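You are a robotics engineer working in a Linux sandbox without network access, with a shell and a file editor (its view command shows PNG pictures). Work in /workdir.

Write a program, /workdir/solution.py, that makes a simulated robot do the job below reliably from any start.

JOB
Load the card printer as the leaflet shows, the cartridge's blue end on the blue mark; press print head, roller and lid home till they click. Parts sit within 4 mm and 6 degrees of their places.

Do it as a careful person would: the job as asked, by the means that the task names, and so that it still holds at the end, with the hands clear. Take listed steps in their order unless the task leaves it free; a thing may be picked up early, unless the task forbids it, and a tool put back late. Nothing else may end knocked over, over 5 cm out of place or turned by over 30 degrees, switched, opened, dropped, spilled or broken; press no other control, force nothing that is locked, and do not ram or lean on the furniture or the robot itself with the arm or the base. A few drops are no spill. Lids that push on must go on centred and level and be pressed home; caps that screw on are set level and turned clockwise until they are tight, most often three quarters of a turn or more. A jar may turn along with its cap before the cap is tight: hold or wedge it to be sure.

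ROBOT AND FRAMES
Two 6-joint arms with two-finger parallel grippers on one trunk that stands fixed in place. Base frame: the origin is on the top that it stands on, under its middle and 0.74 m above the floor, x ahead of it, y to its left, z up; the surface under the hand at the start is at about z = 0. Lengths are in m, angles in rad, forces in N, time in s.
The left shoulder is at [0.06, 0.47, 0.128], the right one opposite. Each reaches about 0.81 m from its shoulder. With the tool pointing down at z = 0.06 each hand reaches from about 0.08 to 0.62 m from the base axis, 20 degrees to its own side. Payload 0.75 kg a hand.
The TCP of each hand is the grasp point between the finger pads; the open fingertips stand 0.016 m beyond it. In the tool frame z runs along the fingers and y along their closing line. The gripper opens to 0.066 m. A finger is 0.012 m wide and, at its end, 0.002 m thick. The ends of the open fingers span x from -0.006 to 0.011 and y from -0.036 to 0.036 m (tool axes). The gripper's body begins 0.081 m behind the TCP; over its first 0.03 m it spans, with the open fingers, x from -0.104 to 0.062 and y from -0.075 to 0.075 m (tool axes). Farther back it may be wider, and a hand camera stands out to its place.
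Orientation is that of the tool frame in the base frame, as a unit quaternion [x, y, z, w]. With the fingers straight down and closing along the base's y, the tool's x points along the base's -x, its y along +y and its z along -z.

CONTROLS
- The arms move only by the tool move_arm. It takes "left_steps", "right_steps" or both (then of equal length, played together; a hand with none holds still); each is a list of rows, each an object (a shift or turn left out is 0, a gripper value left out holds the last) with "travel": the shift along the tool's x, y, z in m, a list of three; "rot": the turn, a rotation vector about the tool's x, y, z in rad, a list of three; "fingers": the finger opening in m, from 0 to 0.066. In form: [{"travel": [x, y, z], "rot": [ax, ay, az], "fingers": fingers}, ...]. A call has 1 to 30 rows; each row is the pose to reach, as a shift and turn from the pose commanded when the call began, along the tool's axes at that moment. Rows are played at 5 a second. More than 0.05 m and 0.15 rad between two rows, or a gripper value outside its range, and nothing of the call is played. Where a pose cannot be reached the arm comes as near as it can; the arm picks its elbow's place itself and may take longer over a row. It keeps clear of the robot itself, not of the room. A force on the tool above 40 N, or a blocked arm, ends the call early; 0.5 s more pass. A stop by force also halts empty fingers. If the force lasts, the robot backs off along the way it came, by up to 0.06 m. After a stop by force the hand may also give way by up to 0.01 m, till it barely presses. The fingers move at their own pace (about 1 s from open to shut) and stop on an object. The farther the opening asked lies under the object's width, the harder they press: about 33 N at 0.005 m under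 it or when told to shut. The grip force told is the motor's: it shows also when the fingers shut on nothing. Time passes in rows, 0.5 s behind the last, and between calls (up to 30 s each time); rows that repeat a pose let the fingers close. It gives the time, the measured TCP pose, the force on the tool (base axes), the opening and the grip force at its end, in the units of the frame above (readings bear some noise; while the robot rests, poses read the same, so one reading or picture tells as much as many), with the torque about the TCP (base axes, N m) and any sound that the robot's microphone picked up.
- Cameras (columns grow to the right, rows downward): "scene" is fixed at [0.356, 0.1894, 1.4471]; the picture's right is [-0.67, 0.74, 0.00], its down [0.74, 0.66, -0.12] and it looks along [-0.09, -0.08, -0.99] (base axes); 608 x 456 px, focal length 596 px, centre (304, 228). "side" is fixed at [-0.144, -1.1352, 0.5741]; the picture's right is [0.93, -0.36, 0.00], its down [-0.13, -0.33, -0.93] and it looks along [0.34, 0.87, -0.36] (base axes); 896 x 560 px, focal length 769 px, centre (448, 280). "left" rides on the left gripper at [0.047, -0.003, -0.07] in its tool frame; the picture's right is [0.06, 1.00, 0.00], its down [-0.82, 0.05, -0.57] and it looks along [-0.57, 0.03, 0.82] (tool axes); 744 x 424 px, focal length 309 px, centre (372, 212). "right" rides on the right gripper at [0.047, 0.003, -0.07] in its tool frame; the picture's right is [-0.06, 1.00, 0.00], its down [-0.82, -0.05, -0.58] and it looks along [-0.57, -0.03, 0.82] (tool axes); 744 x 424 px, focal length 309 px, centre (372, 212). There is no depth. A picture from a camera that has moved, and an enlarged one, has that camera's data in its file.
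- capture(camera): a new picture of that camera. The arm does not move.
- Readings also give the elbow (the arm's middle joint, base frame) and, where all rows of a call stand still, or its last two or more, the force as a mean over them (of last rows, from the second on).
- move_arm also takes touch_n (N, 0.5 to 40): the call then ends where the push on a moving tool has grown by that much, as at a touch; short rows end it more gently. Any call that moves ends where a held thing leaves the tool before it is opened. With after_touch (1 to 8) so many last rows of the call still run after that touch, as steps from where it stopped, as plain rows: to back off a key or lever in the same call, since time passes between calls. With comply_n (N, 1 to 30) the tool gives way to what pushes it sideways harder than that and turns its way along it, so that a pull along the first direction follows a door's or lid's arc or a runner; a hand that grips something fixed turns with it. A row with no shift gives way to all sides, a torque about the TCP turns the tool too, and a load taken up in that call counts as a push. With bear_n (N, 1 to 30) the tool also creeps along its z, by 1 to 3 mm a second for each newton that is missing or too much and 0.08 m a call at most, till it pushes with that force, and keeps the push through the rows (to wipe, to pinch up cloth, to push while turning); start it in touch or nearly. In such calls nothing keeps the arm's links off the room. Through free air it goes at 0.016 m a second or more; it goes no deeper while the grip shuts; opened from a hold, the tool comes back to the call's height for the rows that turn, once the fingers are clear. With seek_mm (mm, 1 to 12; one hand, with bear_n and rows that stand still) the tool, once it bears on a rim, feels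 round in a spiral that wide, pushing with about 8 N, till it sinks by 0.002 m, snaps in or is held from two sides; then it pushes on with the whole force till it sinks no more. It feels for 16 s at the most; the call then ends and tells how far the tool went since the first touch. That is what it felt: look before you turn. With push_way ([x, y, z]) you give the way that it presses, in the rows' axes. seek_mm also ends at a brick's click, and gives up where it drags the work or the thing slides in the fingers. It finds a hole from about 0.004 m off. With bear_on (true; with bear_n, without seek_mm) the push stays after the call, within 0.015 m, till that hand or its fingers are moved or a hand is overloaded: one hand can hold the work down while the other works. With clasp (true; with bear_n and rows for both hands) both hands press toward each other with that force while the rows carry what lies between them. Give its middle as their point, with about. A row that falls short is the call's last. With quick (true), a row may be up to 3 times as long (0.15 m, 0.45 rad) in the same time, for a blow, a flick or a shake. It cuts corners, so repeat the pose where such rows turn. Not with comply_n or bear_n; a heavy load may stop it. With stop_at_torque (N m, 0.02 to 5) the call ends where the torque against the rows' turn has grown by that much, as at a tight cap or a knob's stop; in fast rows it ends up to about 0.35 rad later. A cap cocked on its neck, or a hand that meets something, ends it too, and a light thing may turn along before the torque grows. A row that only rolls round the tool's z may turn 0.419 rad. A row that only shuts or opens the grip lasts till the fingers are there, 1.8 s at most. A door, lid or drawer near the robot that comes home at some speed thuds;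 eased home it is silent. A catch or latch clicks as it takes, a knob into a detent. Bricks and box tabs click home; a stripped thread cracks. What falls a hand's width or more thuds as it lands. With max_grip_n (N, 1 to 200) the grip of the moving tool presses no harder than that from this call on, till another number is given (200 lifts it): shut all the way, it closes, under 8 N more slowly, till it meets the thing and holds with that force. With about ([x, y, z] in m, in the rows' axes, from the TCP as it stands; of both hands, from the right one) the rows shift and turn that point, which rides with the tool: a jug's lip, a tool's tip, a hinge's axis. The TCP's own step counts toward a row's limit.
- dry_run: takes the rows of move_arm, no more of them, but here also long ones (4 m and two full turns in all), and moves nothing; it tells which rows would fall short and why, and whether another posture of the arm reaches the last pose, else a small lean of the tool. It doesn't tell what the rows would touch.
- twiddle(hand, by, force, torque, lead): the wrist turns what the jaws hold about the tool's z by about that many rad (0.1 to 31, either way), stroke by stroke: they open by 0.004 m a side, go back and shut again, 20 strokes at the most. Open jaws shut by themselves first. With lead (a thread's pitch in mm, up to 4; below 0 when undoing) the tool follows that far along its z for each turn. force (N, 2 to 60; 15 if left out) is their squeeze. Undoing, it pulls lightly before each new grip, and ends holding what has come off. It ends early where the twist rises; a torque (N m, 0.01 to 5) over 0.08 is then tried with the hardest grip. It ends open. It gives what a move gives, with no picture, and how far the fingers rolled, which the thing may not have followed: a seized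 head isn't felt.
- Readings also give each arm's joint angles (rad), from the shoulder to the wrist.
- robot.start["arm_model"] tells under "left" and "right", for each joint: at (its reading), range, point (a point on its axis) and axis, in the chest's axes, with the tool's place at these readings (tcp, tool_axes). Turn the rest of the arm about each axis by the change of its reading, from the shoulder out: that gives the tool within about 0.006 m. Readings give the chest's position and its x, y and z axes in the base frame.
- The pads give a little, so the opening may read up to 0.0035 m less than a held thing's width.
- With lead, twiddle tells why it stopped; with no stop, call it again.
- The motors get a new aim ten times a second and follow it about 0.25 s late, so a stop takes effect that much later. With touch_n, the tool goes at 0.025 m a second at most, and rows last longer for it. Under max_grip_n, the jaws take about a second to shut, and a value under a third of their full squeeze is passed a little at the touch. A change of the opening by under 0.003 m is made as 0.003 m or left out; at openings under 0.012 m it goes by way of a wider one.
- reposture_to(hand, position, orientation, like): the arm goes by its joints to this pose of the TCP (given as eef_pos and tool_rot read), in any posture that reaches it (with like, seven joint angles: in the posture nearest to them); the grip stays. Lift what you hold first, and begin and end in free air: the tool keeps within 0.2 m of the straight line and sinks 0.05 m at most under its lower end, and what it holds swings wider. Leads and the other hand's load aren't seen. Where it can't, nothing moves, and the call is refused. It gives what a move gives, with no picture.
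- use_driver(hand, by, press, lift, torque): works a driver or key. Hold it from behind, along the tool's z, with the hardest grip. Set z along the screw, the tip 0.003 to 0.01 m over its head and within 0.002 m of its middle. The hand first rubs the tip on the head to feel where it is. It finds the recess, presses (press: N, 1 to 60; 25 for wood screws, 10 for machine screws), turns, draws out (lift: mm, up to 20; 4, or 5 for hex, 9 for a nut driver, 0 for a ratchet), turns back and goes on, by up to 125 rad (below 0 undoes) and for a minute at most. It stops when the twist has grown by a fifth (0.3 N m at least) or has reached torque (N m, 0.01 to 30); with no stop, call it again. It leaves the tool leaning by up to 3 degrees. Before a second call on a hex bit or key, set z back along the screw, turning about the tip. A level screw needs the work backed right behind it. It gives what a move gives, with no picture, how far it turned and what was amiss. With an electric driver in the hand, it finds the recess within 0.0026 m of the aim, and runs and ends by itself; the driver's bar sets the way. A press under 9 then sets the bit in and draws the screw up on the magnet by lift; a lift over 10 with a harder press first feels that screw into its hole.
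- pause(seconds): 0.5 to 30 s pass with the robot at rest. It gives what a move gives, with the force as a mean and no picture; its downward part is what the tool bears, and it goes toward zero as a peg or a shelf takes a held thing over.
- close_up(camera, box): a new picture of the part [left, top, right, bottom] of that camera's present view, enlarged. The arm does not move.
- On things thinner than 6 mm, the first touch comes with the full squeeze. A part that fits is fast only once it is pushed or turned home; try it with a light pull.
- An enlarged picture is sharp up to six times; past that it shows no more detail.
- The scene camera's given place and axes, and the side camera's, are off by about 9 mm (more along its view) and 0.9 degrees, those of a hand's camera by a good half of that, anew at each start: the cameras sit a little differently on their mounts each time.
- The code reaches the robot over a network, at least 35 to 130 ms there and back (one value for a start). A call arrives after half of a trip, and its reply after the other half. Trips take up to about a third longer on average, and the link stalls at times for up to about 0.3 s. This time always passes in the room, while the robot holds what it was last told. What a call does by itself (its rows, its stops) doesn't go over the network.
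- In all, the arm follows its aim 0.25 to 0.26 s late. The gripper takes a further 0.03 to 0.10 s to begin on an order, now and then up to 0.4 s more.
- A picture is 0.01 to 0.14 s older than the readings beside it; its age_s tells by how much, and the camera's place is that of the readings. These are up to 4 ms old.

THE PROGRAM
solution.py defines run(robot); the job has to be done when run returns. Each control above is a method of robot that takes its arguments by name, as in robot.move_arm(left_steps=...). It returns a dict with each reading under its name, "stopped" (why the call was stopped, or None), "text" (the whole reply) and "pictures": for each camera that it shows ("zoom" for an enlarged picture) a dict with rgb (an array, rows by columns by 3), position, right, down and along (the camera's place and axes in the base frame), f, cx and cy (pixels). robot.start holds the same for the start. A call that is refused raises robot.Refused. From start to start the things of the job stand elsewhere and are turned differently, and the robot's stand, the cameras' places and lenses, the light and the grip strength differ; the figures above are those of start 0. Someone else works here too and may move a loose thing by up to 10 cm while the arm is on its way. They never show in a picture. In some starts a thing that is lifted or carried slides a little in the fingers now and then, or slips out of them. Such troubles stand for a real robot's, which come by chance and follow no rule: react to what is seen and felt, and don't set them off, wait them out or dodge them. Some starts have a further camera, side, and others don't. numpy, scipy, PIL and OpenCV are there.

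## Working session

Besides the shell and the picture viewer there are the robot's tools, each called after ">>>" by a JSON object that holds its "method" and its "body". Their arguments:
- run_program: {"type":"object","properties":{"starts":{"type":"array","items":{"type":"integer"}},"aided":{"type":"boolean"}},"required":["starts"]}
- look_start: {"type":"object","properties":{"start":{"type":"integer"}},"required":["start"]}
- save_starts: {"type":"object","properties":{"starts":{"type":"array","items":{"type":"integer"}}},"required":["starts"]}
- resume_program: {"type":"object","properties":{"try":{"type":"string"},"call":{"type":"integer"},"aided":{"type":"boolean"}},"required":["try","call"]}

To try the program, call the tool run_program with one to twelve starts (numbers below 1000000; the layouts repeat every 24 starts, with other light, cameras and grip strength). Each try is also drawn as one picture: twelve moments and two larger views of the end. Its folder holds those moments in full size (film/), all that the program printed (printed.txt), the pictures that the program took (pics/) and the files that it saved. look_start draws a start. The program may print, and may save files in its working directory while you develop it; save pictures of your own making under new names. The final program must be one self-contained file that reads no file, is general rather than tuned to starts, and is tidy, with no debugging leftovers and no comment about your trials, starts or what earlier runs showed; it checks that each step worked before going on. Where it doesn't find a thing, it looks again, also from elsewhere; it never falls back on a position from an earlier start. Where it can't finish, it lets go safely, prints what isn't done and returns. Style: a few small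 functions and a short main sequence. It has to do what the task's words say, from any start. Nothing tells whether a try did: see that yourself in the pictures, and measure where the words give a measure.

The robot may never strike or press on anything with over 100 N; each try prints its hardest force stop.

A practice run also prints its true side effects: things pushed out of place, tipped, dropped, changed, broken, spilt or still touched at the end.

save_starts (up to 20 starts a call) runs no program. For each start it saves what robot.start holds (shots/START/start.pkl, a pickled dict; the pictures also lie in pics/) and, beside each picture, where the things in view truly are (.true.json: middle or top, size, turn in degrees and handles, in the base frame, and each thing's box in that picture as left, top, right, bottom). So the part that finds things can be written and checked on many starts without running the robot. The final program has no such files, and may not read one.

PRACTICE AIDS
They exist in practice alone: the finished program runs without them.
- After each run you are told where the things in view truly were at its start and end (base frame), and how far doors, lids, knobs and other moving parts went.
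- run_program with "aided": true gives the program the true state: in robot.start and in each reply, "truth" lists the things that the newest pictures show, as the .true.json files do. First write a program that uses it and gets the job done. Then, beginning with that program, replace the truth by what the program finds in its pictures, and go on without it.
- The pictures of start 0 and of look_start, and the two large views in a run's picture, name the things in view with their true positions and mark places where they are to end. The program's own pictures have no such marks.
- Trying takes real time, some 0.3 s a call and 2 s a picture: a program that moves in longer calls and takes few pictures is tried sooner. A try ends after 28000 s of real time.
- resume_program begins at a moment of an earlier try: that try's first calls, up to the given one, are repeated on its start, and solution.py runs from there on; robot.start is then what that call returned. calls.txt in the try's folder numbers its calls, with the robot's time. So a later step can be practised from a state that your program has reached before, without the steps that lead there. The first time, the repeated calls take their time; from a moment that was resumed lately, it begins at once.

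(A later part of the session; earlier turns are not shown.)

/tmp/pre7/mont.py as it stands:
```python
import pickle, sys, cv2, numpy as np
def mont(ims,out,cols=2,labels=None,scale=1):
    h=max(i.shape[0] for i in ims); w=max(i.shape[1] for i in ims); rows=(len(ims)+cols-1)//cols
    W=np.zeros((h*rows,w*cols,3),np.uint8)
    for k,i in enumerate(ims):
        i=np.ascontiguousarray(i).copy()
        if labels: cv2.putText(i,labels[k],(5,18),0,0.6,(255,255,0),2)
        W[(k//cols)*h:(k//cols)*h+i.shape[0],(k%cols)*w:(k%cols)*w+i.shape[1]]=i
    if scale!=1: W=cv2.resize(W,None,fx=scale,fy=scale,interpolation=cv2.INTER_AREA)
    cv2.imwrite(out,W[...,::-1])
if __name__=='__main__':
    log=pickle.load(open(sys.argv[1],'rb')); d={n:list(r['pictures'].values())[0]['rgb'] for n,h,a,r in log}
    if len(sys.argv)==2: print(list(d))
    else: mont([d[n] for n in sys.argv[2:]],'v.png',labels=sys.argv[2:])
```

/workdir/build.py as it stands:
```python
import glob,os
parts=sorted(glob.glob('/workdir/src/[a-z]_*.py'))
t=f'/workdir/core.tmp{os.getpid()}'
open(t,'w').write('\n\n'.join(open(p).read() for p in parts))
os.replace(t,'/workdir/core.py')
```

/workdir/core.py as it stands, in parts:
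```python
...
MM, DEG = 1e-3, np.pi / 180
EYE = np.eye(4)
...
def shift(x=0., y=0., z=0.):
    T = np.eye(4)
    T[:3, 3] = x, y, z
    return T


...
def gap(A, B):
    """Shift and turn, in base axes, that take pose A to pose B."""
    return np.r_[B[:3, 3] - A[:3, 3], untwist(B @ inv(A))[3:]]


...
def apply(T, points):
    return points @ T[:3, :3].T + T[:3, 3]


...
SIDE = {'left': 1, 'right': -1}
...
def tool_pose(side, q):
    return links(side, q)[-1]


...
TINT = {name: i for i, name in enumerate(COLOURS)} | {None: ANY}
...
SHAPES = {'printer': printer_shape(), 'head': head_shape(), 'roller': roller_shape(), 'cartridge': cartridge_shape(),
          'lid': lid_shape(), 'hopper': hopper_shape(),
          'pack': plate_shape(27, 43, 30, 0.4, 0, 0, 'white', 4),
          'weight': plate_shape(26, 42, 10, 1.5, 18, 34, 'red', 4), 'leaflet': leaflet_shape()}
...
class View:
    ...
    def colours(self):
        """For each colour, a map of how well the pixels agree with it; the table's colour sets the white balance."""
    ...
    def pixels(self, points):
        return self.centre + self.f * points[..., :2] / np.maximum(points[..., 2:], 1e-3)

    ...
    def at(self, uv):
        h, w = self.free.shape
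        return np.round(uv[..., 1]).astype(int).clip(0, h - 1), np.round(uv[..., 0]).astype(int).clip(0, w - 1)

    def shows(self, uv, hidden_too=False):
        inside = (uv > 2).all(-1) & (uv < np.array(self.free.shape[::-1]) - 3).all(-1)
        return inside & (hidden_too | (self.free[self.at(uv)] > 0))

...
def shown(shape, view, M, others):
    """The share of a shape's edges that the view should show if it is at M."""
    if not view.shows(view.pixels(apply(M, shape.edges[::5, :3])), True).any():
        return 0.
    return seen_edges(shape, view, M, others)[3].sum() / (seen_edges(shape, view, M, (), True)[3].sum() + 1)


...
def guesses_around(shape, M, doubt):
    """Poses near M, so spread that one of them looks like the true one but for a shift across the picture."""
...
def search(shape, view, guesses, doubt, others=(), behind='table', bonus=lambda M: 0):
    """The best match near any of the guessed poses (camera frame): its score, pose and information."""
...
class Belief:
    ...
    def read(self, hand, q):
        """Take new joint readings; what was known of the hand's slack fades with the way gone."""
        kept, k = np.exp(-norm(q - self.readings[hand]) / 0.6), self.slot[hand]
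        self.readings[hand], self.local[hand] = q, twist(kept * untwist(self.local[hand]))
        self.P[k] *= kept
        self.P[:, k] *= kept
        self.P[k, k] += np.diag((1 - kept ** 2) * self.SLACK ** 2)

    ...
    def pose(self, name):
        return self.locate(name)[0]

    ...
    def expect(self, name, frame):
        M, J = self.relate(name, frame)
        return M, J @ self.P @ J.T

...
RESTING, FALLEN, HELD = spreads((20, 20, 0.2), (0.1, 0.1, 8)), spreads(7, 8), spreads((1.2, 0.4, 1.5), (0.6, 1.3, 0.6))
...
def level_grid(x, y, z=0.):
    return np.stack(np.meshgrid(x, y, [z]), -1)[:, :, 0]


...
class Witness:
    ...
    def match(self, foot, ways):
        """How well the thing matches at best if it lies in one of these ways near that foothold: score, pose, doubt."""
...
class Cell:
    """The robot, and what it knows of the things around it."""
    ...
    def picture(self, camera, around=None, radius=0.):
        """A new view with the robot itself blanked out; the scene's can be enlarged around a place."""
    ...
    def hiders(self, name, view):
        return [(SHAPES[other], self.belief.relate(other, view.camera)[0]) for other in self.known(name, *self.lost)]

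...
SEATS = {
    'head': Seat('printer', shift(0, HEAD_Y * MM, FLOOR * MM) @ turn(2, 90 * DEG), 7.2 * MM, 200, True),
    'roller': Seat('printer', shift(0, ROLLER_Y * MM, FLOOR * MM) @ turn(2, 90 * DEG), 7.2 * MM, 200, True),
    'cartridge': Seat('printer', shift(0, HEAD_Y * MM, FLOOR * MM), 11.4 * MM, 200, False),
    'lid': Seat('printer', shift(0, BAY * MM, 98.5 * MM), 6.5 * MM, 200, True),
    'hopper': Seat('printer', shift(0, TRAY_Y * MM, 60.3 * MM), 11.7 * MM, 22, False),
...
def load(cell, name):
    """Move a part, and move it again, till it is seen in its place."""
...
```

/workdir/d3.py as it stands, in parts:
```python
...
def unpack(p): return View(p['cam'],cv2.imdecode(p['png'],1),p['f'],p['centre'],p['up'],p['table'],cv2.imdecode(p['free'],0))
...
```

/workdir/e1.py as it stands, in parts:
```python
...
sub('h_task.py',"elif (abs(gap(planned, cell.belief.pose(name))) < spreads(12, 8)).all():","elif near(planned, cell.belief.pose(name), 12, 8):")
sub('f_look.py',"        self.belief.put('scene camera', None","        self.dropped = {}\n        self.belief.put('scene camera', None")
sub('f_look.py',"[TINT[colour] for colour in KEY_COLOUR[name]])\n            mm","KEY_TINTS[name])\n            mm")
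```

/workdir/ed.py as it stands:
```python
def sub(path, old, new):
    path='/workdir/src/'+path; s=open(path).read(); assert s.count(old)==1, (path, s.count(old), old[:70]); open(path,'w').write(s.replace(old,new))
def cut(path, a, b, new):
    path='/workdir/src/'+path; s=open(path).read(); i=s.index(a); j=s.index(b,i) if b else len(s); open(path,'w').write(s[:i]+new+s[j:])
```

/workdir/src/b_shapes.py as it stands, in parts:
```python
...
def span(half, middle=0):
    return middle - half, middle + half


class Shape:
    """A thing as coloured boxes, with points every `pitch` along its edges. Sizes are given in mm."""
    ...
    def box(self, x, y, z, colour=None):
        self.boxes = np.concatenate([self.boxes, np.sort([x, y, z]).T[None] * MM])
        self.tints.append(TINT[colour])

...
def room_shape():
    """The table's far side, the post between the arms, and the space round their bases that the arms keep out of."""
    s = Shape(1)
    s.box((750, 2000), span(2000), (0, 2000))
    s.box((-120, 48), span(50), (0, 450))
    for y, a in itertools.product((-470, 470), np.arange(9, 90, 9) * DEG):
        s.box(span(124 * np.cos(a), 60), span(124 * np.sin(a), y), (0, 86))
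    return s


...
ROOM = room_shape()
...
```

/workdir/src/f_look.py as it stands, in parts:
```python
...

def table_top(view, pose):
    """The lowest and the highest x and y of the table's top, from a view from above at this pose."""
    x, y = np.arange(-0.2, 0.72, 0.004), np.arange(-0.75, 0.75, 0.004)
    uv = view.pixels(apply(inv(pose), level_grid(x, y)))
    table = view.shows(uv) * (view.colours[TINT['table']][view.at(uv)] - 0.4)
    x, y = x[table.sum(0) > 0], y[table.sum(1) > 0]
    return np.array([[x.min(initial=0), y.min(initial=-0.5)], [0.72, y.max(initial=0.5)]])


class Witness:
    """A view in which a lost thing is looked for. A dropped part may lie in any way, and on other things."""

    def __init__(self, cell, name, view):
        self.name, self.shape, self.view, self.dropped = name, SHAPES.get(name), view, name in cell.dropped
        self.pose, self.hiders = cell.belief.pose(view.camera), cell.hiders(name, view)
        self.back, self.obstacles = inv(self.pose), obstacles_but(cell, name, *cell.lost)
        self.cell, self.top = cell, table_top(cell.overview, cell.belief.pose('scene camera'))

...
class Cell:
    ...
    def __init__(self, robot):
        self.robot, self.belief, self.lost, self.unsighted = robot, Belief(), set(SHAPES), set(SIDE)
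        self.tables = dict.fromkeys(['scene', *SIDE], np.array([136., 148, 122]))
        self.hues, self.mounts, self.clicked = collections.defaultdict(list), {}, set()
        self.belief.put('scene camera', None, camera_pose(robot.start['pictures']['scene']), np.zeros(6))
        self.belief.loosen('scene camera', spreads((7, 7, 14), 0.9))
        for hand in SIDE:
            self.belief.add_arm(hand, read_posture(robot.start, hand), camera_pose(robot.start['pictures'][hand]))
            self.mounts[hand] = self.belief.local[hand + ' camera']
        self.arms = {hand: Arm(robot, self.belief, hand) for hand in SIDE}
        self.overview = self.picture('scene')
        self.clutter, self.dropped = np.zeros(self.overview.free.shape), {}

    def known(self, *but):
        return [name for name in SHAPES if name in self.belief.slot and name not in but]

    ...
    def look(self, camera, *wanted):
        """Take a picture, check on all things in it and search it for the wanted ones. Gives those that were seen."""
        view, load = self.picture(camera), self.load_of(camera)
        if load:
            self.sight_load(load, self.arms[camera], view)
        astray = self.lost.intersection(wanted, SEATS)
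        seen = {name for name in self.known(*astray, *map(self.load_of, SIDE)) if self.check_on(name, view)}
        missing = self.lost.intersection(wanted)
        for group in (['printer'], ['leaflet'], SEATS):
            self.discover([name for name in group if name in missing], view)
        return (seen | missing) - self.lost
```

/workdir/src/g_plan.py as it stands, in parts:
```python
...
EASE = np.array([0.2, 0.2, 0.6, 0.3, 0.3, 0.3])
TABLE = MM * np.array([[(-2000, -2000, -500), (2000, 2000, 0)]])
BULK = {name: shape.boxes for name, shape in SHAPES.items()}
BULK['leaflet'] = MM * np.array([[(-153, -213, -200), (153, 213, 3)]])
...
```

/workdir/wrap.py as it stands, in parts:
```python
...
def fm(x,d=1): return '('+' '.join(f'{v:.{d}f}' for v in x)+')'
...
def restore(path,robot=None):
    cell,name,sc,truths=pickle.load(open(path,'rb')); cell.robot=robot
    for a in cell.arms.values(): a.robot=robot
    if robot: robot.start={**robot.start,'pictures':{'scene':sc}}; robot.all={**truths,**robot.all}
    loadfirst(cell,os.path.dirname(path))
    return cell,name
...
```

View /workdir/v.png

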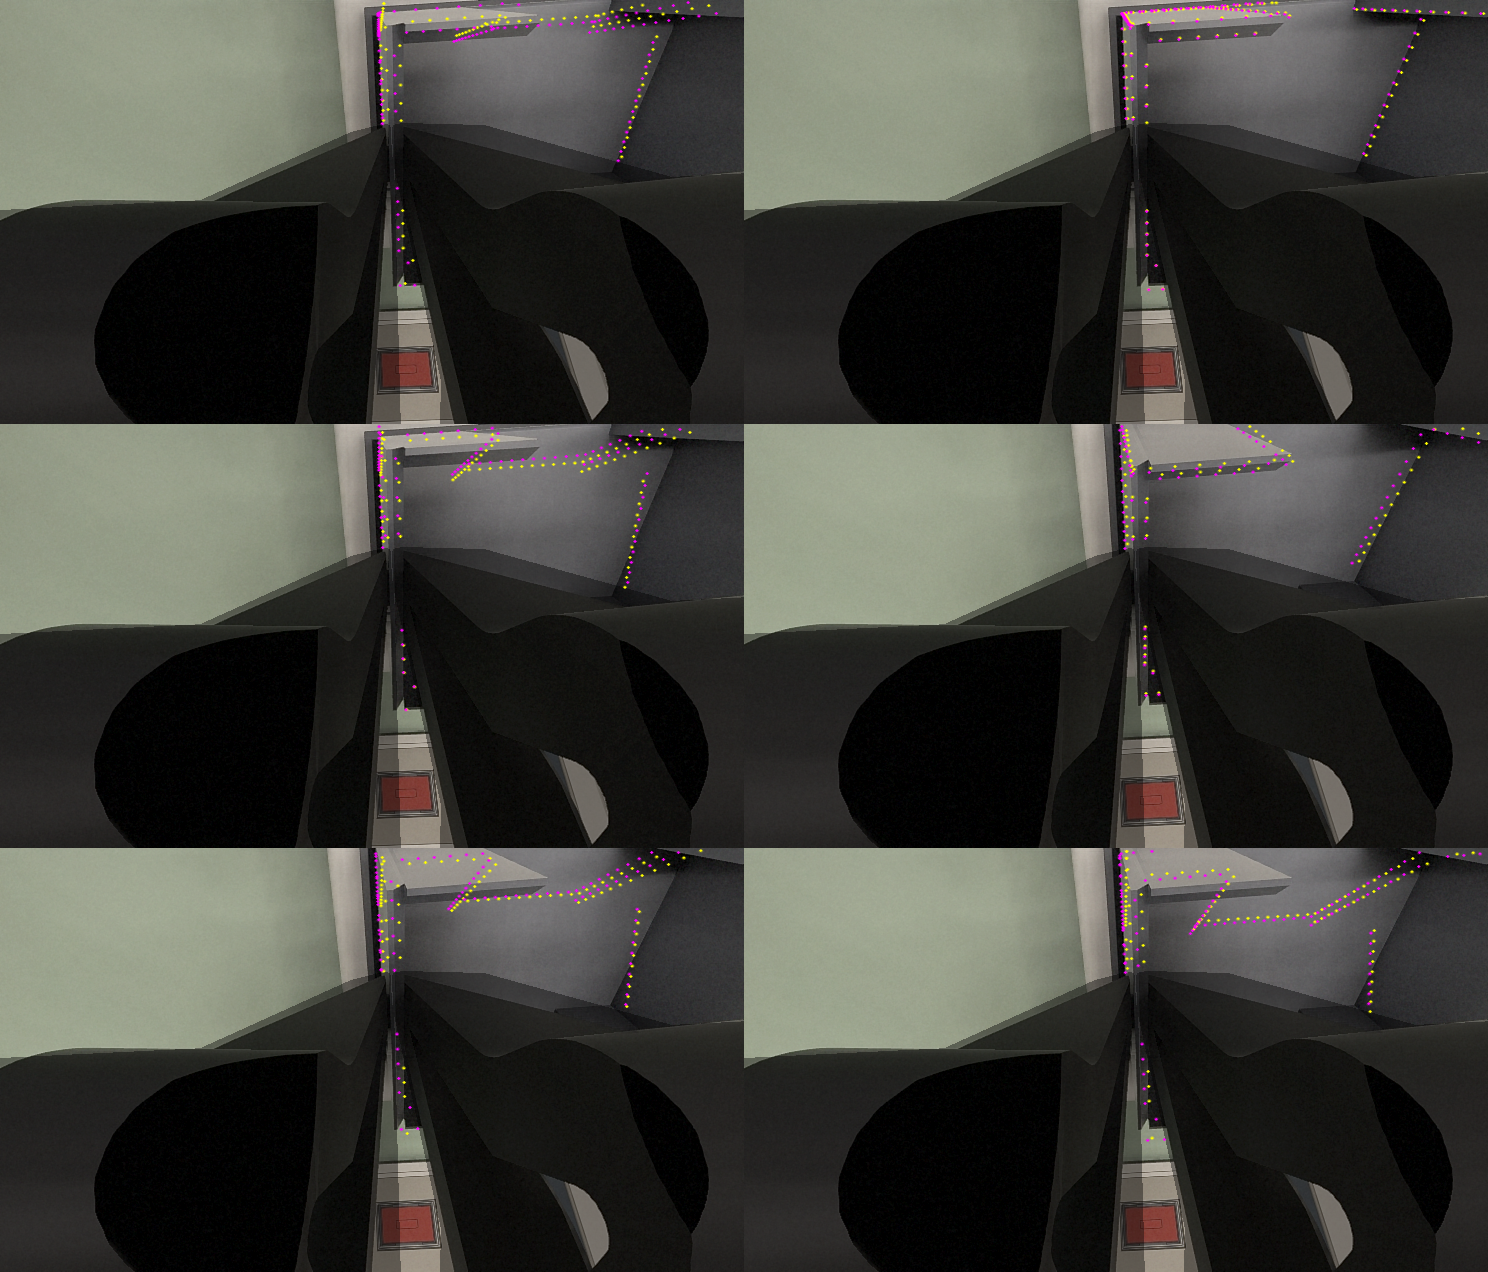

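```bash
cd /workdir; cat > cf1.py <<'E'
# post-release views of seated parts: seat score against the best free pose
from wrap import *
import wrap, glob
wrap.log=lambda *a:None
class Pic:
    def __init__(s,f,start): s.f=f; s.start=start; s.all={}
    def capture(s,camera):
        d=json.load(open(s.f)); d['rgb']=cv2.imread(s.f[:-4]+'png')[...,::-1].copy(); return {'pictures':{camera:d}}
def cases(pattern):
  for run in sorted(glob.glob(f'/workdir/runs/{pattern}')):
    if not os.path.exists(run+'/trace.txt'): continue
    L=open(run+'/trace.txt').read().split('\n')
    for i,l in enumerate(L):
        m=re.match(r'\[(\d+)\] SEATED (\w+)',l)
        if not m or SEATS[m[2]].clicks or 'look' not in L[i-1] or not os.path.exists(f'{run}/state_{m[1]}.pkl'): continue
        hand=L[i-1].split()[2]
        c,_=restore(f'{run}/state_{m[1]}.pkl'); P=tool_pose(SIDE[hand],c.belief.readings[hand])@c.mounts[hand]
        f=min(glob.glob(f'{run}/pics/*_{hand}.json'),key=lambda f:norm(json.load(open(f))['position']-P[:3,3]))
        c.robot=Pic(f,None); yield run,m[2],c,c.picture(hand)
if __name__=='__main__':
  for run,n,c,v in cases(sys.argv[1]):
    b=c.belief; M,doubt=b.expect(n,v.camera); sh=SHAPES[n]; H=c.hiders(n,v); o=[]
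    for D in (3*doubt,doubt+2*np.diag(FALLEN**2)):
        s,N,I=search(sh,v,guesses_around(sh,M,D),D,H,None); o.append(s)
    print(run[-11:],n,f'shown {shown(sh,v,M,H):.2f} {o[0]:.2f} {o[1]-o[0]:+.2f}',fm(gap(b.pose(n),b.pose(v.camera)@N)*U,0),flush=True)
E
export OMP_NUM_THREADS=1; (python3 cf1.py '026*' > a.txt &  python3 cf1.py '025*' > b.txt; python3 cf1.py '030*' >> b.txt; wait); cat a.txt b.txt | sort -k2,2 -s
```

```text
026_start26 cartridge shown 0.87 0.74 -0.00 (0 -0 0 -0 -0 -0)
026_start30 cartridge shown 0.87 0.74 +0.00 (0 0 -0 0 -0 -0)
026_start31 cartridge shown 0.88 0.72 +0.00 (-0 -0 0 -0 0 -0)
026_start32 cartridge shown 0.89 0.74 +0.00 (0 0 -0 0 -0 0)
026_start33 cartridge shown 0.75 0.68 +0.00 (-0 -0 -0 -0 0 0)
026_start34 cartridge shown 0.84 0.71 +0.00 (0 -0 0 -0 -0 -0)
026_start35 cartridge shown 0.88 0.74 +0.00 (0 0 0 0 -0 -0)
026_start48 cartridge shown 0.72 0.69 +0.00 (-0 -0 0 -0 -0 0)
026_start51 cartridge shown 0.83 0.74 -0.00 (-0 0 0 0 0 0)
030_start21 cartridge shown 0.59 0.66 +0.00 (-0 -0 0 0 -0 -0)
030_start45 cartridge shown 0.88 0.68 +0.00 (-0 0 0 0 0 -0)
030_start69 cartridge shown 0.90 0.73 +0.00 (-0 -0 -0 0 0 0)
030_start93 cartridge shown 0.88 0.69 +0.00 (-0 -0 0 0 0 0)
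026_start26 hopper shown 0.61 0.59 -0.01 (-0 -0 -0 -1 0 -0)
026_start30 hopper shown 0.75 0.64 +0.00 (0 -0 0 -0 -0 0)
026_start31 hopper shown 0.73 0.62 +0.00 (0 -0 0 -0 0 -0)
026_start32 hopper shown 0.72 0.62 +0.00 (-0 -0 0 -0 0 -0)
026_start33 hopper shown 0.81 0.56 +0.00 (1 -0 0 -0 -2 -0)
026_start34 hopper shown 0.68 0.55 +0.02 (6 -6 15 1 -0 -0)
026_start35 hopper shown 0.66 0.59 -0.00 (0 -0 0 0 -0 0)
026_start48 hopper shown 0.72 0.61 +0.00 (-0 -0 0 -0 0 -0)
026_start51 hopper shown 0.78 0.60 +0.00 (0 0 -0 0 -0 0)
030_start21 hopper shown 0.59 0.56 +0.01 (-0 0 -1 2 1 0)
030_start45 hopper shown 0.86 0.63 +0.00 (-0 -0 0 -0 0 0)
030_start69 hopper shown 0.90 0.60 -0.00 (-0 -0 0 -0 0 0)
030_start93 hopper shown 0.82 0.59 +0.00 (0 -0 0 -0 -0 -0)
026_start26 pack shown 0.66 0.77 +0.00 (0 -0 0 0 -0 -0)
026_start30 pack shown 0.59 0.76 +0.01 (-5 0 4 0 12 -0)
026_start31 pack shown 0.47 0.75 +0.00 (-0 0 0 -0 0 -0)
026_start32 pack shown 0.47 0.79 +0.01 (0 0 0 0 -0 0)
026_start33 pack shown 0.47 0.80 +0.07 (-3 -3 -1 -1 7 0)
026_start34 pack shown 0.66 0.71 +0.00 (0 0 0 -0 0 0)
026_start35 pack shown 0.64 0.73 +0.00 (-0 -0 0 0 0 -0)
026_start48 pack shown 0.66 0.69 +0.00 (0 -0 0 0 -0 -0)
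026_start51 pack shown 0.47 0.73 -0.00 (-0 0 0 -0 0 -0)
030_start21 pack shown 0.44 0.86 -0.09 (-4 -0 2 -1 9 -0)
030_start45 pack shown 0.66 0.77 -0.00 (0 -0 0 0 -0 -0)
030_start69 pack shown 0.47 0.77 +0.09 (-2 -1 0 -0 4 0)
030_start93 pack shown 0.66 0.83 -0.00 (1 -0 1 -1 -2 0)Traceback (most recent call last):
  File "/workdir/cf1.py", line 21, in <module>
    for run,n,c,v in cases(sys.argv[1]):
                     ~~~~~^^^^^^^^^^^^^
  File "/workdir/cf1.py", line 19, in cases
    c.robot=Pic(f,None); yield run,m[2],c,c.picture(hand)
                                          ~~~~~~~~~^^^^^^
  File "/workdir/wrap.py", line 33, in g
    try: r=f(*a,**k)
           ~^^^^^^^^
  File "/workdir/core.py", line 1045, in picture
    self.measure_table(camera, view)
    ~~~~~~~~~~~~~~~~~~^^^^^^^^^^^^^^
  File "/workdir/core.py", line 1057, in measure_table
    self.hues[camera].append(np.median(hues[bare], 0))
    ^^^^^^^^^
AttributeError: 'Cell' object has no attribute 'hues'
```

```bash
cd /workdir; cat > w2.py <<'E'
from dev import *
import glob
PX={0:.305,4:.305,13:.305,21:.255,23:.255}
seen={}
for d in sorted(glob.glob('runs/*_start*'))+sorted(glob.glob('shots/*')):
    S=int(re.search(r'(\d+)$',d)[1])
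    if os.path.exists(d+'/pics/000_scene.png'): seen[S]=d
def pic(d,cam):
    p=json.load(open(f'{d}/pics/000_{cam}.json')); p['rgb']=cv2.imread(f'{d}/pics/000_{cam}.png')[...,::-1].copy(); return p
class Fake:
    def __init__(s,st): s.start=st
    def capture(s,camera): return s.start
def views():
  for S,d in sorted(seen.items()):
    if os.path.exists(f'shots/{S}/start.pkl'):
        c=Cell(Fake(pickle.load(open(f'shots/{S}/start.pkl','rb')))); yield S,c.overview,c.belief.pose('scene camera')
if __name__=='__main__':
  for S,v,P in views():
    x,y=np.arange(-.2,.9,.004),np.arange(-.75,.75,.004)
    uv=v.pixels(apply(inv(P),level_grid(x,y))); sh=v.shows(uv)
    rgb=cv2.blur(v.smooth[v.at(uv)],(1,9))/v.table+1e-3
    h=np.log(rgb[...,1]**2/rgb[...,0]/rgb[...,2])/2
    e=PX.get(S%24,.355)+.39; ok=sh&(abs(y)<.5)[:,None]&(v.colours[0][v.at(uv)]>.3)
    print(S,' '.join(f'{100*np.median(h[ok&(abs(x-e-d)<.01)]):4.0f}' if (ok&(abs(x-e-d)<.01)).sum()>20 else '   .' for d in np.arange(-.2,.15,.02)))
E
python3 w2.py; ls shots
```

```text
0    0    0    0    1    1    1    1    1    1   -1   -6   -7   -7   -7   -7   -8   -8   -8
1   -4   -3   -0    1    1    1    1    1    1    1    1   -5   -6   -6   -6    .    .    .
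2    1    1    1    2    2    2    2    3    3    0   -4   -4   -5   -5   -5   -6   -6   -6
3    1    1    1    1    1    1    2    2    2    2    2   -4   -5   -5   -5   -5   -6   -6
4    1    1    1    2    2    2    2    2    2    3    3    1   -6   -6   -6   -6   -7   -7
5    1    2    2    2    2    2    2    2    3   -1   -4   -5   -5   -5   -6   -6   -6   -6
6    1    1    1    1    1    1    1    1    1    1    1   -5   -6   -6   -7   -8   -8   -8
7    2    2    2    2    2    2    3    3    3    3    3    1   -5   -5   -5   -5   -6   -6
8    1    1    1    1    1    1    2    1    2    1    1   -6   -6   -6   -6   -7   -7   -7
9    1    1    1    1    1    1    2    2    1    2    1   -1   -6   -6   -6   -7   -7   -7
10    1    1    2    2    2    2    2    3    3    2    2   -4   -4   -4   -5   -5   -5   -6
11    1    1    1    1    1    1    1    1    1    1   -5   -6   -7   -7   -7   -7   -7   -7
12    1    1    1    1    1    1    1    1    1    1   -4   -7   -7   -7   -8   -8   -7   -7
13    0    1    1    1    1    1    2    1    1    2    2    2   -2   -5   -5   -6   -6   -6
14   -1    1    1   -1    1    1    2    2    2    3    1   -4   -5   -5   -6   -6   -6   -6
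15    1    1    1    1    1    2    2    2    2    3   -3   -5   -6   -6   -6   -6   -7   -7
16    1   -2    2    2    2    2    2    2    3    3    2   -4   -5   -5   -6   -5   -5   -5
17    1    0    1    1    1    1    1    1    1    1    1    1   -0   -6   -6   -6   -7   -7
18    1    1    1    1    1    1    1    1    2    2   -5   -6   -6   -7   -7   -7   -7   -7
19    0    1    1    1    1    1    1    1    2    2   -3   -5   -5   -6   -6   -6   -6   -7
20   -0    0    0    1    1    1    1    1    1    2   -4   -6   -7   -7   -7   -7   -8   -8
21    0    1    1    1    1    1    2    2    2    2    1   -6   -6   -7   -7   -7   -7   -7
22   -3   -2   -1    0    1    1    1    1    1    2    1   -5   -5   -6   -6   -6   -7   -7
23   -0    0    0    1    0    1    1    1    1    1    1   -6   -7   -7   -7   -7   -8   -8
0
1
10
11
12
13
14
15
16
17
18
19
2
20
21
22
23
3
4
5
6
7
8
9
```

```bash
cd /workdir; cat ed.py; python3 - <<'E'
from ed import *
cut('f_look.py','def table_top(view, pose):','class Witness:','''def table_top(view, pose):
    """The lowest and the highest x and y of the table's top, from a view from above; the wall behind is less green."""
    x, y = np.arange(-0.3, 0.9, 0.004), np.arange(-0.8, 0.8, 0.004)
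    uv = view.pixels(apply(inv(pose), level_grid(x, y)))
    red, green, blue = cv2.split(cv2.blur(view.smooth[view.at(uv)], (3, 3)) / np.float32(view.table))
    bare = (view.colours[TINT['table']][view.at(uv)] > 0.5) & (green ** 2 > 0.97 * red * blue)
    table = view.shows(uv) * (cv2.medianBlur(np.uint8(bare), 5) - 0.15)
    x, y = x[table.sum(0) > 0], y[table.sum(1) > 0]
    return np.array([[x.min(initial=0), y.min(initial=-0.5)], [x.max(initial=0.55), y.max(initial=0.5)]])


''')
E
cat > w3.py <<'E'
from w2 import *
PY={}
for S in range(24):
    j=json.load(open(f'shots/{S}/pics/000_scene.true.json')); j=j['things'] if isinstance(j,dict) else j
    PY[S]=next((t['centre'][:2] for t in j if t['name']=='card printer'),[.355,0])
for S,v,P in views(): print(S,((table_top(v,P)-PY[S%24]-np.array([[-.41,-.61],[.39,.61]]))*1e3).ravel().round().astype(int),end=' | ')
E
python3 w3.py; grep -n "ROOM\|\.top\b\|table_top" src/*.py
```

```text
def sub(path, old, new):
    path='/workdir/src/'+path; s=open(path).read(); assert s.count(old)==1, (path, s.count(old), old[:70]); open(path,'w').write(s.replace(old,new))
def cut(path, a, b, new):
    path='/workdir/src/'+path; s=open(path).read(); i=s.index(a); j=s.index(b,i) if b else len(s); open(path,'w').write(s[:i]+new+s[j:])
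0 [  5  49 -19  37] | 1 [ 7 27 11  3] | 2 [ -1  13 -13 -19] | 3 [15 11 15 11] | 4 [29 43 25 43] | 5 [ -5  23 -17   3] | 6 [15 15 15 15] | 7 [15 -5 27 -1] | 8 [ 55 -25   3 -25] | 9 [ 43 -55  23 -39] | 10 [ 11 -37  11 -53] | 11 [-1 -9 -1 -5] | 12 [11 25 -5  9] | 13 [ 33 -11  41   9] | 14 [ -5 -45   3 -29] | 15 [ 3 -5 -1 -5] | 16 [15  7  7 -9] | 17 [47 11 39 11] | 18 [ 7 51 -9 35] | 19 [23 11 -1 -5] | 20 [ -1 -17  -5 -21] | 21 [19 15  3  3] | 22 [ 11 -21   7 -29] | 23 [23 11  7  7] | src/b_shapes.py:241:ROOM = room_shape()
src/f_look.py:48:def table_top(view, pose):
src/f_look.py:66:        self.cell, self.top = cell, table_top(cell.overview, cell.belief.pose('scene camera'))
src/f_look.py:74:        for (shape, M), grow in itertools.product(self.hiders + [(ROOM, self.back)], (0, 4 * MM)):
src/f_look.py:79:        beyond = (ground[:, :2] != ground[:, :2].clip(*self.top)).any(1)
src/f_look.py:88:        grid = level_grid(*(np.arange(*ends, 0.003) for ends in self.top.T), size[2] / 2)
src/g_plan.py:77:    return [(EYE, ROOM.boxes)] + [(inv(cell.belief.pose(name)), BULK[name]) for name in cell.known(*names)]
```

>>> {"method": "save_starts", "body": {"starts": [24,25,26,27,28,29,30,31,32,33,34,35,45,48,49,51,69,93]}}

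```text
shots/24: start.pkl, pics/000_scene.true.json, pics/000_right.true.json, pics/000_left.true.json, pics/000_side.true.json
shots/25: start.pkl, pics/000_scene.true.json, pics/000_right.true.json, pics/000_left.true.json, pics/000_side.true.json
shots/26: start.pkl, pics/000_scene.true.json, pics/000_right.true.json, pics/000_left.true.json, pics/000_side.true.json
shots/27: start.pkl, pics/000_scene.true.json, pics/000_right.true.json, pics/000_left.true.json, pics/000_side.true.json
shots/28: start.pkl, pics/000_scene.true.json, pics/000_right.true.json, pics/000_left.true.json, pics/000_side.true.json
shots/29: start.pkl, pics/000_scene.true.json, pics/000_right.true.json, pics/000_left.true.json, pics/000_side.true.json
shots/30: start.pkl, pics/000_scene.true.json, pics/000_right.true.json, pics/000_left.true.json, pics/000_side.true.json
shots/31: start.pkl, pics/000_scene.true.json, pics/000_right.true.json, pics/000_left.true.json, pics/000_side.true.json
shots/32: start.pkl, pics/000_scene.true.json, pics/000_right.true.json, pics/000_left.true.json, pics/000_side.true.json
shots/33: start.pkl, pics/000_scene.true.json, pics/000_right.true.json, pics/000_left.true.json, pics/000_side.true.json
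shots/34: start.pkl, pics/000_scene.true.json, pics/000_right.true.json, pics/000_left.true.json, pics/000_side.true.json
shots/35: start.pkl, pics/000_scene.true.json, pics/000_right.true.json, pics/000_left.true.json, pics/000_side.true.json
shots/45: start.pkl, pics/000_scene.true.json, pics/000_right.true.json, pics/000_left.true.json, pics/000_side.true.json
shots/48: start.pkl, pics/000_scene.true.json, pics/000_right.true.json, pics/000_left.true.json, pics/000_side.true.json
shots/49: start.pkl, pics/000_scene.true.json, pics/000_right.true.json, pics/000_left.true.json, pics/000_side.true.json
shots/51: start.pkl, pics/000_scene.true.json, pics/000_right.true.json, pics/000_left.true.json, pics/000_side.true.json
shots/69: start.pkl, pics/000_scene.true.json, pics/000_right.true.json, pics/000_left.true.json, pics/000_side.true.json
shots/93: start.pkl, pics/000_scene.true.json, pics/000_right.true.json, pics/000_left.true.json, pics/000_side.true.json
```

```bash
cd /workdir; python3 - <<'E'
from ed import *
sub('b_shapes.py','''    """The table's far side, the post between the arms, and the space round their bases that the arms keep out of."""
    s = Shape(1)
    s.box((750, 2000), span(2000), (0, 2000))
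''','''    """The post between the arms, and the space round their bases that the arms keep out of."""
    s = Shape(1)
''')
sub('f_look.py','''        self.cell, self.top = cell, table_top(cell.overview, cell.belief.pose('scene camera'))
''','''        self.cell, self.top = cell, cell.top
''')
sub('f_look.py','''        self.clutter, self.dropped = np.zeros(self.overview.free.shape), {}
''','''        self.top = table_top(self.overview, self.belief.pose('scene camera'))
        self.clutter, self.dropped = np.zeros(self.overview.free.shape), {}
''')
sub('f_look.py','''        missing = self.lost.intersection(wanted)
''','''        missing = self.lost.intersection(wanted)
        self.top = table_top(self.overview, self.belief.pose('scene camera'))
''')
sub('g_plan.py','''TABLE = MM * np.array([[(-2000, -2000, -500), (2000, 2000, 0)]])
''','''TABLE, WALL = np.array([[(-2, -2, -0.5), (2, 2, 0)]]), np.array([[(0, -2, 0), (2, 2, 2.)]])
''')
sub('g_plan.py','''    return [(EYE, ROOM.boxes)] + [(inv(cell.belief.pose(name)), BULK[name]) for name in cell.known(*names)]
''','''    things = [(inv(cell.belief.pose(name)), BULK[name]) for name in cell.known(*names)]
    return [(EYE, ROOM.boxes), (shift(-cell.top[1, 0]), WALL)] + things
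''')
E
cat >> w3.py <<'E'
print()
from d3 import unpack
for f in sorted(glob.glob('runs/02[56]*/first.pkl')+glob.glob('runs/030*/first.pkl')):
    S=int(re.search(r'start(\d+)',f)[1]); d=pickle.load(open(f,'rb')); v=unpack(d['view']); t=time.time(); T=table_top(v,d['pose']); t=time.time()-t
    print(S,((T-PY[S%24]-np.array([[-.41,-.61],[.39,.61]]))*1e3).ravel().round().astype(int),end=' | ')
t=time.time(); table_top(v,d['pose']); print(time.time()-t)
E
python3 w3.py; cat t5.py | head -40
```

```text
0 [  5  49 -19  37] | 1 [ 7 27 11  3] | 2 [ -1  13 -13 -19] | 3 [15 11 15 11] | 4 [29 43 25 43] | 5 [ -5  23 -17   3] | 6 [15 15 15 15] | 7 [15 -5 27 -1] | 8 [ 55 -25   3 -25] | 9 [ 43 -55  23 -39] | 10 [ 11 -37  11 -53] | 11 [-1 -9 -1 -5] | 12 [11 25 -5  9] | 13 [ 33 -11  41   9] | 14 [ -5 -45   3 -29] | 15 [ 3 -5 -1 -5] | 16 [15  7  7 -9] | 17 [47 11 39 11] | 18 [ 7 51 -9 35] | 19 [23 11 -1 -5] | 20 [ -1 -17  -5 -21] | 21 [19 15  3  3] | 22 [ 11 -21   7 -29] | 23 [23 11  7  7] | 24 [ 5 -7 13  9] | 25 [55 -9 19 -5] | 26 [23 13 11  5] | 27 [-13  11   3  15] | 28 [-23 -17 -35 -37] | 29 [ 15  -1  -1 -33] | 30 [3 3 3 7] | 31 [31 19 39 31] | 32 [15  3  7 -1] | 33 [ 55 -11  11  -7] | 34 [-17   3 -17   3] | 35 [-1 11 -1 23] | 45 [-5 -9 -1 -1] | 48 [ 9 17  9  9] | 49 [ 7 31 11 -1] | 51 [-1 -1 -5 -1] | 69 [ 11  -9  -1 -29] | 93 [ 63  31 -13  11] | 
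24 [ 5  9 -3  9] | 25 [11  7 -1  3] | 26 [11 13  3  9] | 27 [  55   75 -195 -145] | 28 [105   3  -7  -1] | 29 [ 3 -1 -1 -1] | 26 [11  9  3  9] | 30 [-1  3 -1  7] | 31 [ 7 11  7 11] | 32 [11  7  7  7] | 33 [ 7  9 -1  5] | 34 [ -5   7 -13   3] | 35 [-1  7 -1 11] | 48 [ 5  9  5 13] | 51 [ 3  7 -1 11] | 21 [ 7  7 -1  3] | 45 [ 3  7 -1  3] | 69 [ 7  3 -1 -1] | 93 [35  7 -1  3] | 0.018924951553344727
from t3 import *
def tcell(s):
    st=pickle.load(open(f'shots/{s}/start.pkl','rb')); TR=alltruth(s); c=Cell(Fake(st))
    for n,T in TR.items():
        if n=='printer': T=shift(*T[:2,3])
        if n=='leaflet':
            y=np.arctan2(T[1,0],T[0,0]); T=shift(*T[:2,3])@turn(2,y)@shift(-.022)@RESTS['leaflet'][0][0]
        c.belief.put(n,None,T,spreads(1,1)); c.lost.discard(n)
    return c
if __name__=='__main__':
  for s in map(int,sys.argv[1:]):
    c=tcell(s); print('START',s)
    for n,seat in SEATS.items():
        out=f'  {n:9s}'
        for i in range(5):
            t=time.time()
            try: g,pk,P,done=plan(c,n,[])
            except Hopeless as e: out+=' FAIL'; break
            A=c.belief.pose(n)@pk; B=P@g.tool; ob=obstacles_but(c,n)
            f=lambda T:f'{np.arccos(-T[2,2].clip(-1,1))/DEG:.0f}d s{strain(c,g.hand,T[None],g.opening)[0]:.1f} r{min(clearance(c,ob,g.hand,c.belief.posture(g.hand,X),g.opening) for X in stops(T)):.1f}'
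            out+=f' | {g.hand[0]}{g.thickness*1e3:.0f}{"" if np.allclose(pk,g.tool) else "SKEW"} {f(A)} > {"" if done else P[:2,3]} {f(B)} {time.time()-t:.0f}s'
            c.belief.put(n,None,P,spreads(1,1))
            if done: break
        c.belief.put(n,None,c.belief.pose(seat.holder)@seat.pose,spreads(1,1))
        print(out,flush=True)
```

```bash
cd /workdir; python3 - <<'E'
from ed import *
cut('f_look.py','def table_top(view, pose):','class Witness:','''def table_top(view, pose):
    """The lowest and the highest x and y of the table's top, from a view from above; the wall behind is less green."""
    x, y = np.arange(-0.3, 0.9, 0.004), np.arange(-0.8, 0.8, 0.004)
    uv = view.pixels(apply(inv(pose), level_grid(x, y)))
    red, green, blue = cv2.split(cv2.blur(view.smooth[view.at(uv)], (3, 3)) + 1)
    bare, greenness = view.shows(uv) & (view.colours[TINT['table']][view.at(uv)] > 0.5), green ** 2 / (red * blue)
    bare &= (x < 0.55) | (greenness > 0.96 * np.median(greenness[bare]))
    table = view.shows(uv) * (cv2.medianBlur(np.uint8(bare), 5) - 0.25)
    x, y = x[table.sum(0) > 0], y[table.sum(1) > 0]
    return np.array([[x.min(initial=-0.04), y.min(initial=-0.5)], [x.max(initial=0.6), y.max(initial=0.5)]])


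''')
E
python3 w3.py
```

```text
0 [-11  45 -19  41] | 1 [ 3 27 15 59] | 2 [ -5   9 -21 -19] | 3 [ 7  7 15 15] | 4 [21 39 25 43] | 5 [-13  23 -21   7] | 6 [ 7 11 11 19] | 7 [11 -9 19 -5] | 8 [  3 -33   7 -21] | 9 [ 11 -59  19 -35] | 10 [  7 -37   3 -53] | 11 [-13 -17  -1  -5] | 12 [ 3 17 -5 13] | 13 [ 29 -11  41   9] | 14 [ -9 -49   7 -29] | 15 [-5 -9 -5 -5] | 16 [ 11 -13   7  -5] | 17 [15  7 43 15] | 18 [-5 39 -9 39] | 19 [11  7 -1 -5] | 20 [ -9 -21  -5 -21] | 21 [11 11  3  3] | 22 [   7 -125    7  251] | 23 [19  7  7  7] | 24 [  -3 -119   13    5] | 25 [ 11 -17  19  -5] | 26 [11  9 11  9] | 27 [-17   7   3  15] | 28 [-31 -17 -35 -25] | 29 [  7  11  -1 -29] | 30 [  3 -33   3   7] | 31 [15 15 39 31] | 32 [ 7 -1  7 -1] | 33 [  3 -15  15   1] | 34 [-25  -1 -25 -13] | 35 [-9  7 -1 23] | 45 [ -9 -13  -1  -1] | 48 [ 5 17  9  1] | 49 [-1 31 11 -1] | 51 [  -9 -205   -1    3] | 69 [  3 -17  -5 -25] | 93 [ -1  -9 -17  11] | 
24 [ -3 -91   1  13] | 25 [-5  3 -5  7] | 26 [-1  5  3  9] | 27 [ 3 15 -1 11] | 28 [-11   3  -7   7] | 29 [-1 -1 -1  3] | 26 [3 5 3 9] | 30 [ -5 -33  -1  11] | 31 [ 3 11  7 11] | 32 [3 7 3 7] | 33 [-9  1 -1  9] | 34 [-13   3 -13 -17] | 35 [-5  3 -1 15] | 48 [1 9 5 9] | 51 [-5 -1  3 11] | 21 [-1  7 -1  7] | 45 [-5  3 -1  7] | 69 [-1 -1  3  3] | 93 [ -1 -53  -5   7] | 0.020197391510009766
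```

```bash
cd /workdir; python3 - <<'E'
from ed import *
sub('f_look.py','''    table = view.shows(uv) * (cv2.medianBlur(np.uint8(bare), 5) - 0.25)
    x, y = x[table.sum(0) > 0], y[table.sum(1) > 0]
''','''    bare, shows = cv2.medianBlur(np.uint8(bare), 5), view.shows(uv)
    x, y = x[bare.sum(0) > 0.25 * shows.sum(0)], y[bare.sum(1) > 0.4 * shows.sum(1)]
''')
E
python3 w3.py
```

```text
0 [-11  45 -19  41] | 1 [ 3 27 15  7] | 2 [ -5   9 -21 -95] | 3 [ 7  7 15 15] | 4 [21 39 25 43] | 5 [-13  23 -21   3] | 6 [ 7 11 11 15] | 7 [ 11  -9  19 -13] | 8 [  3 -29   7 -25] | 9 [ 11 -55  19 -35] | 10 [  7 -33   3 -61] | 11 [-13 -13  -1  -5] | 12 [ 3 21 -5 13] | 13 [ 29 -11  41   9] | 14 [ -9 -49   7 -45] | 15 [-5 -9 -5 -5] | 16 [11 -5  7 -9] | 17 [15  7 43 11] | 18 [-5 43 -9 39] | 19 [11  7 -1 -5] | 20 [  -9  -21   -5 -133] | 21 [ 11  11   3 -45] | 22 [   7 -125    7  -33] | 23 [19  7  7  7] | 24 [-3 -7 13  5] | 25 [ 11 -13  19  -5] | 26 [11  9 11  9] | 27 [-17  11   3   3] | 28 [-31 -17 -35 -45] | 29 [  7  11  -1 -45] | 30 [  3 -33   3   7] | 31 [ 15  15  39 -33] | 32 [ 7 -1  7 -5] | 33 [  3 -15  15   1] | 34 [-25   3 -25 -69] | 35 [-9  7 -1 23] | 45 [ -9 -13  -1  -1] | 48 [ 5 17  9 -3] | 49 [-1 35 11 -1] | 51 [-9 -5 -1  3] | 69 [  3 -17  -5 -25] | 93 [ -1  -9 -17  11] | 
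24 [-3  5  1  9] | 25 [-5  3 -5  7] | 26 [-1  9  3  9] | 27 [ 3 15 -1  7] | 28 [-11  67  -7   3] | 29 [-1 -1 -1 -1] | 26 [3 5 3 9] | 30 [ -5 -33  -1  11] | 31 [  3  11   7 -37] | 32 [3 7 3 7] | 33 [-9  1 -1  9] | 34 [-13   3 -13 -69] | 35 [-5  3 -1 15] | 48 [1 9 5 9] | 51 [-5  7  3 11] | 21 [ -1   7  -1 -45] | 45 [-5  3 -1  3] | 69 [-1 -1  3  3] | 93 [ -1 -49  -5   7] | 0.024844646453857422
```

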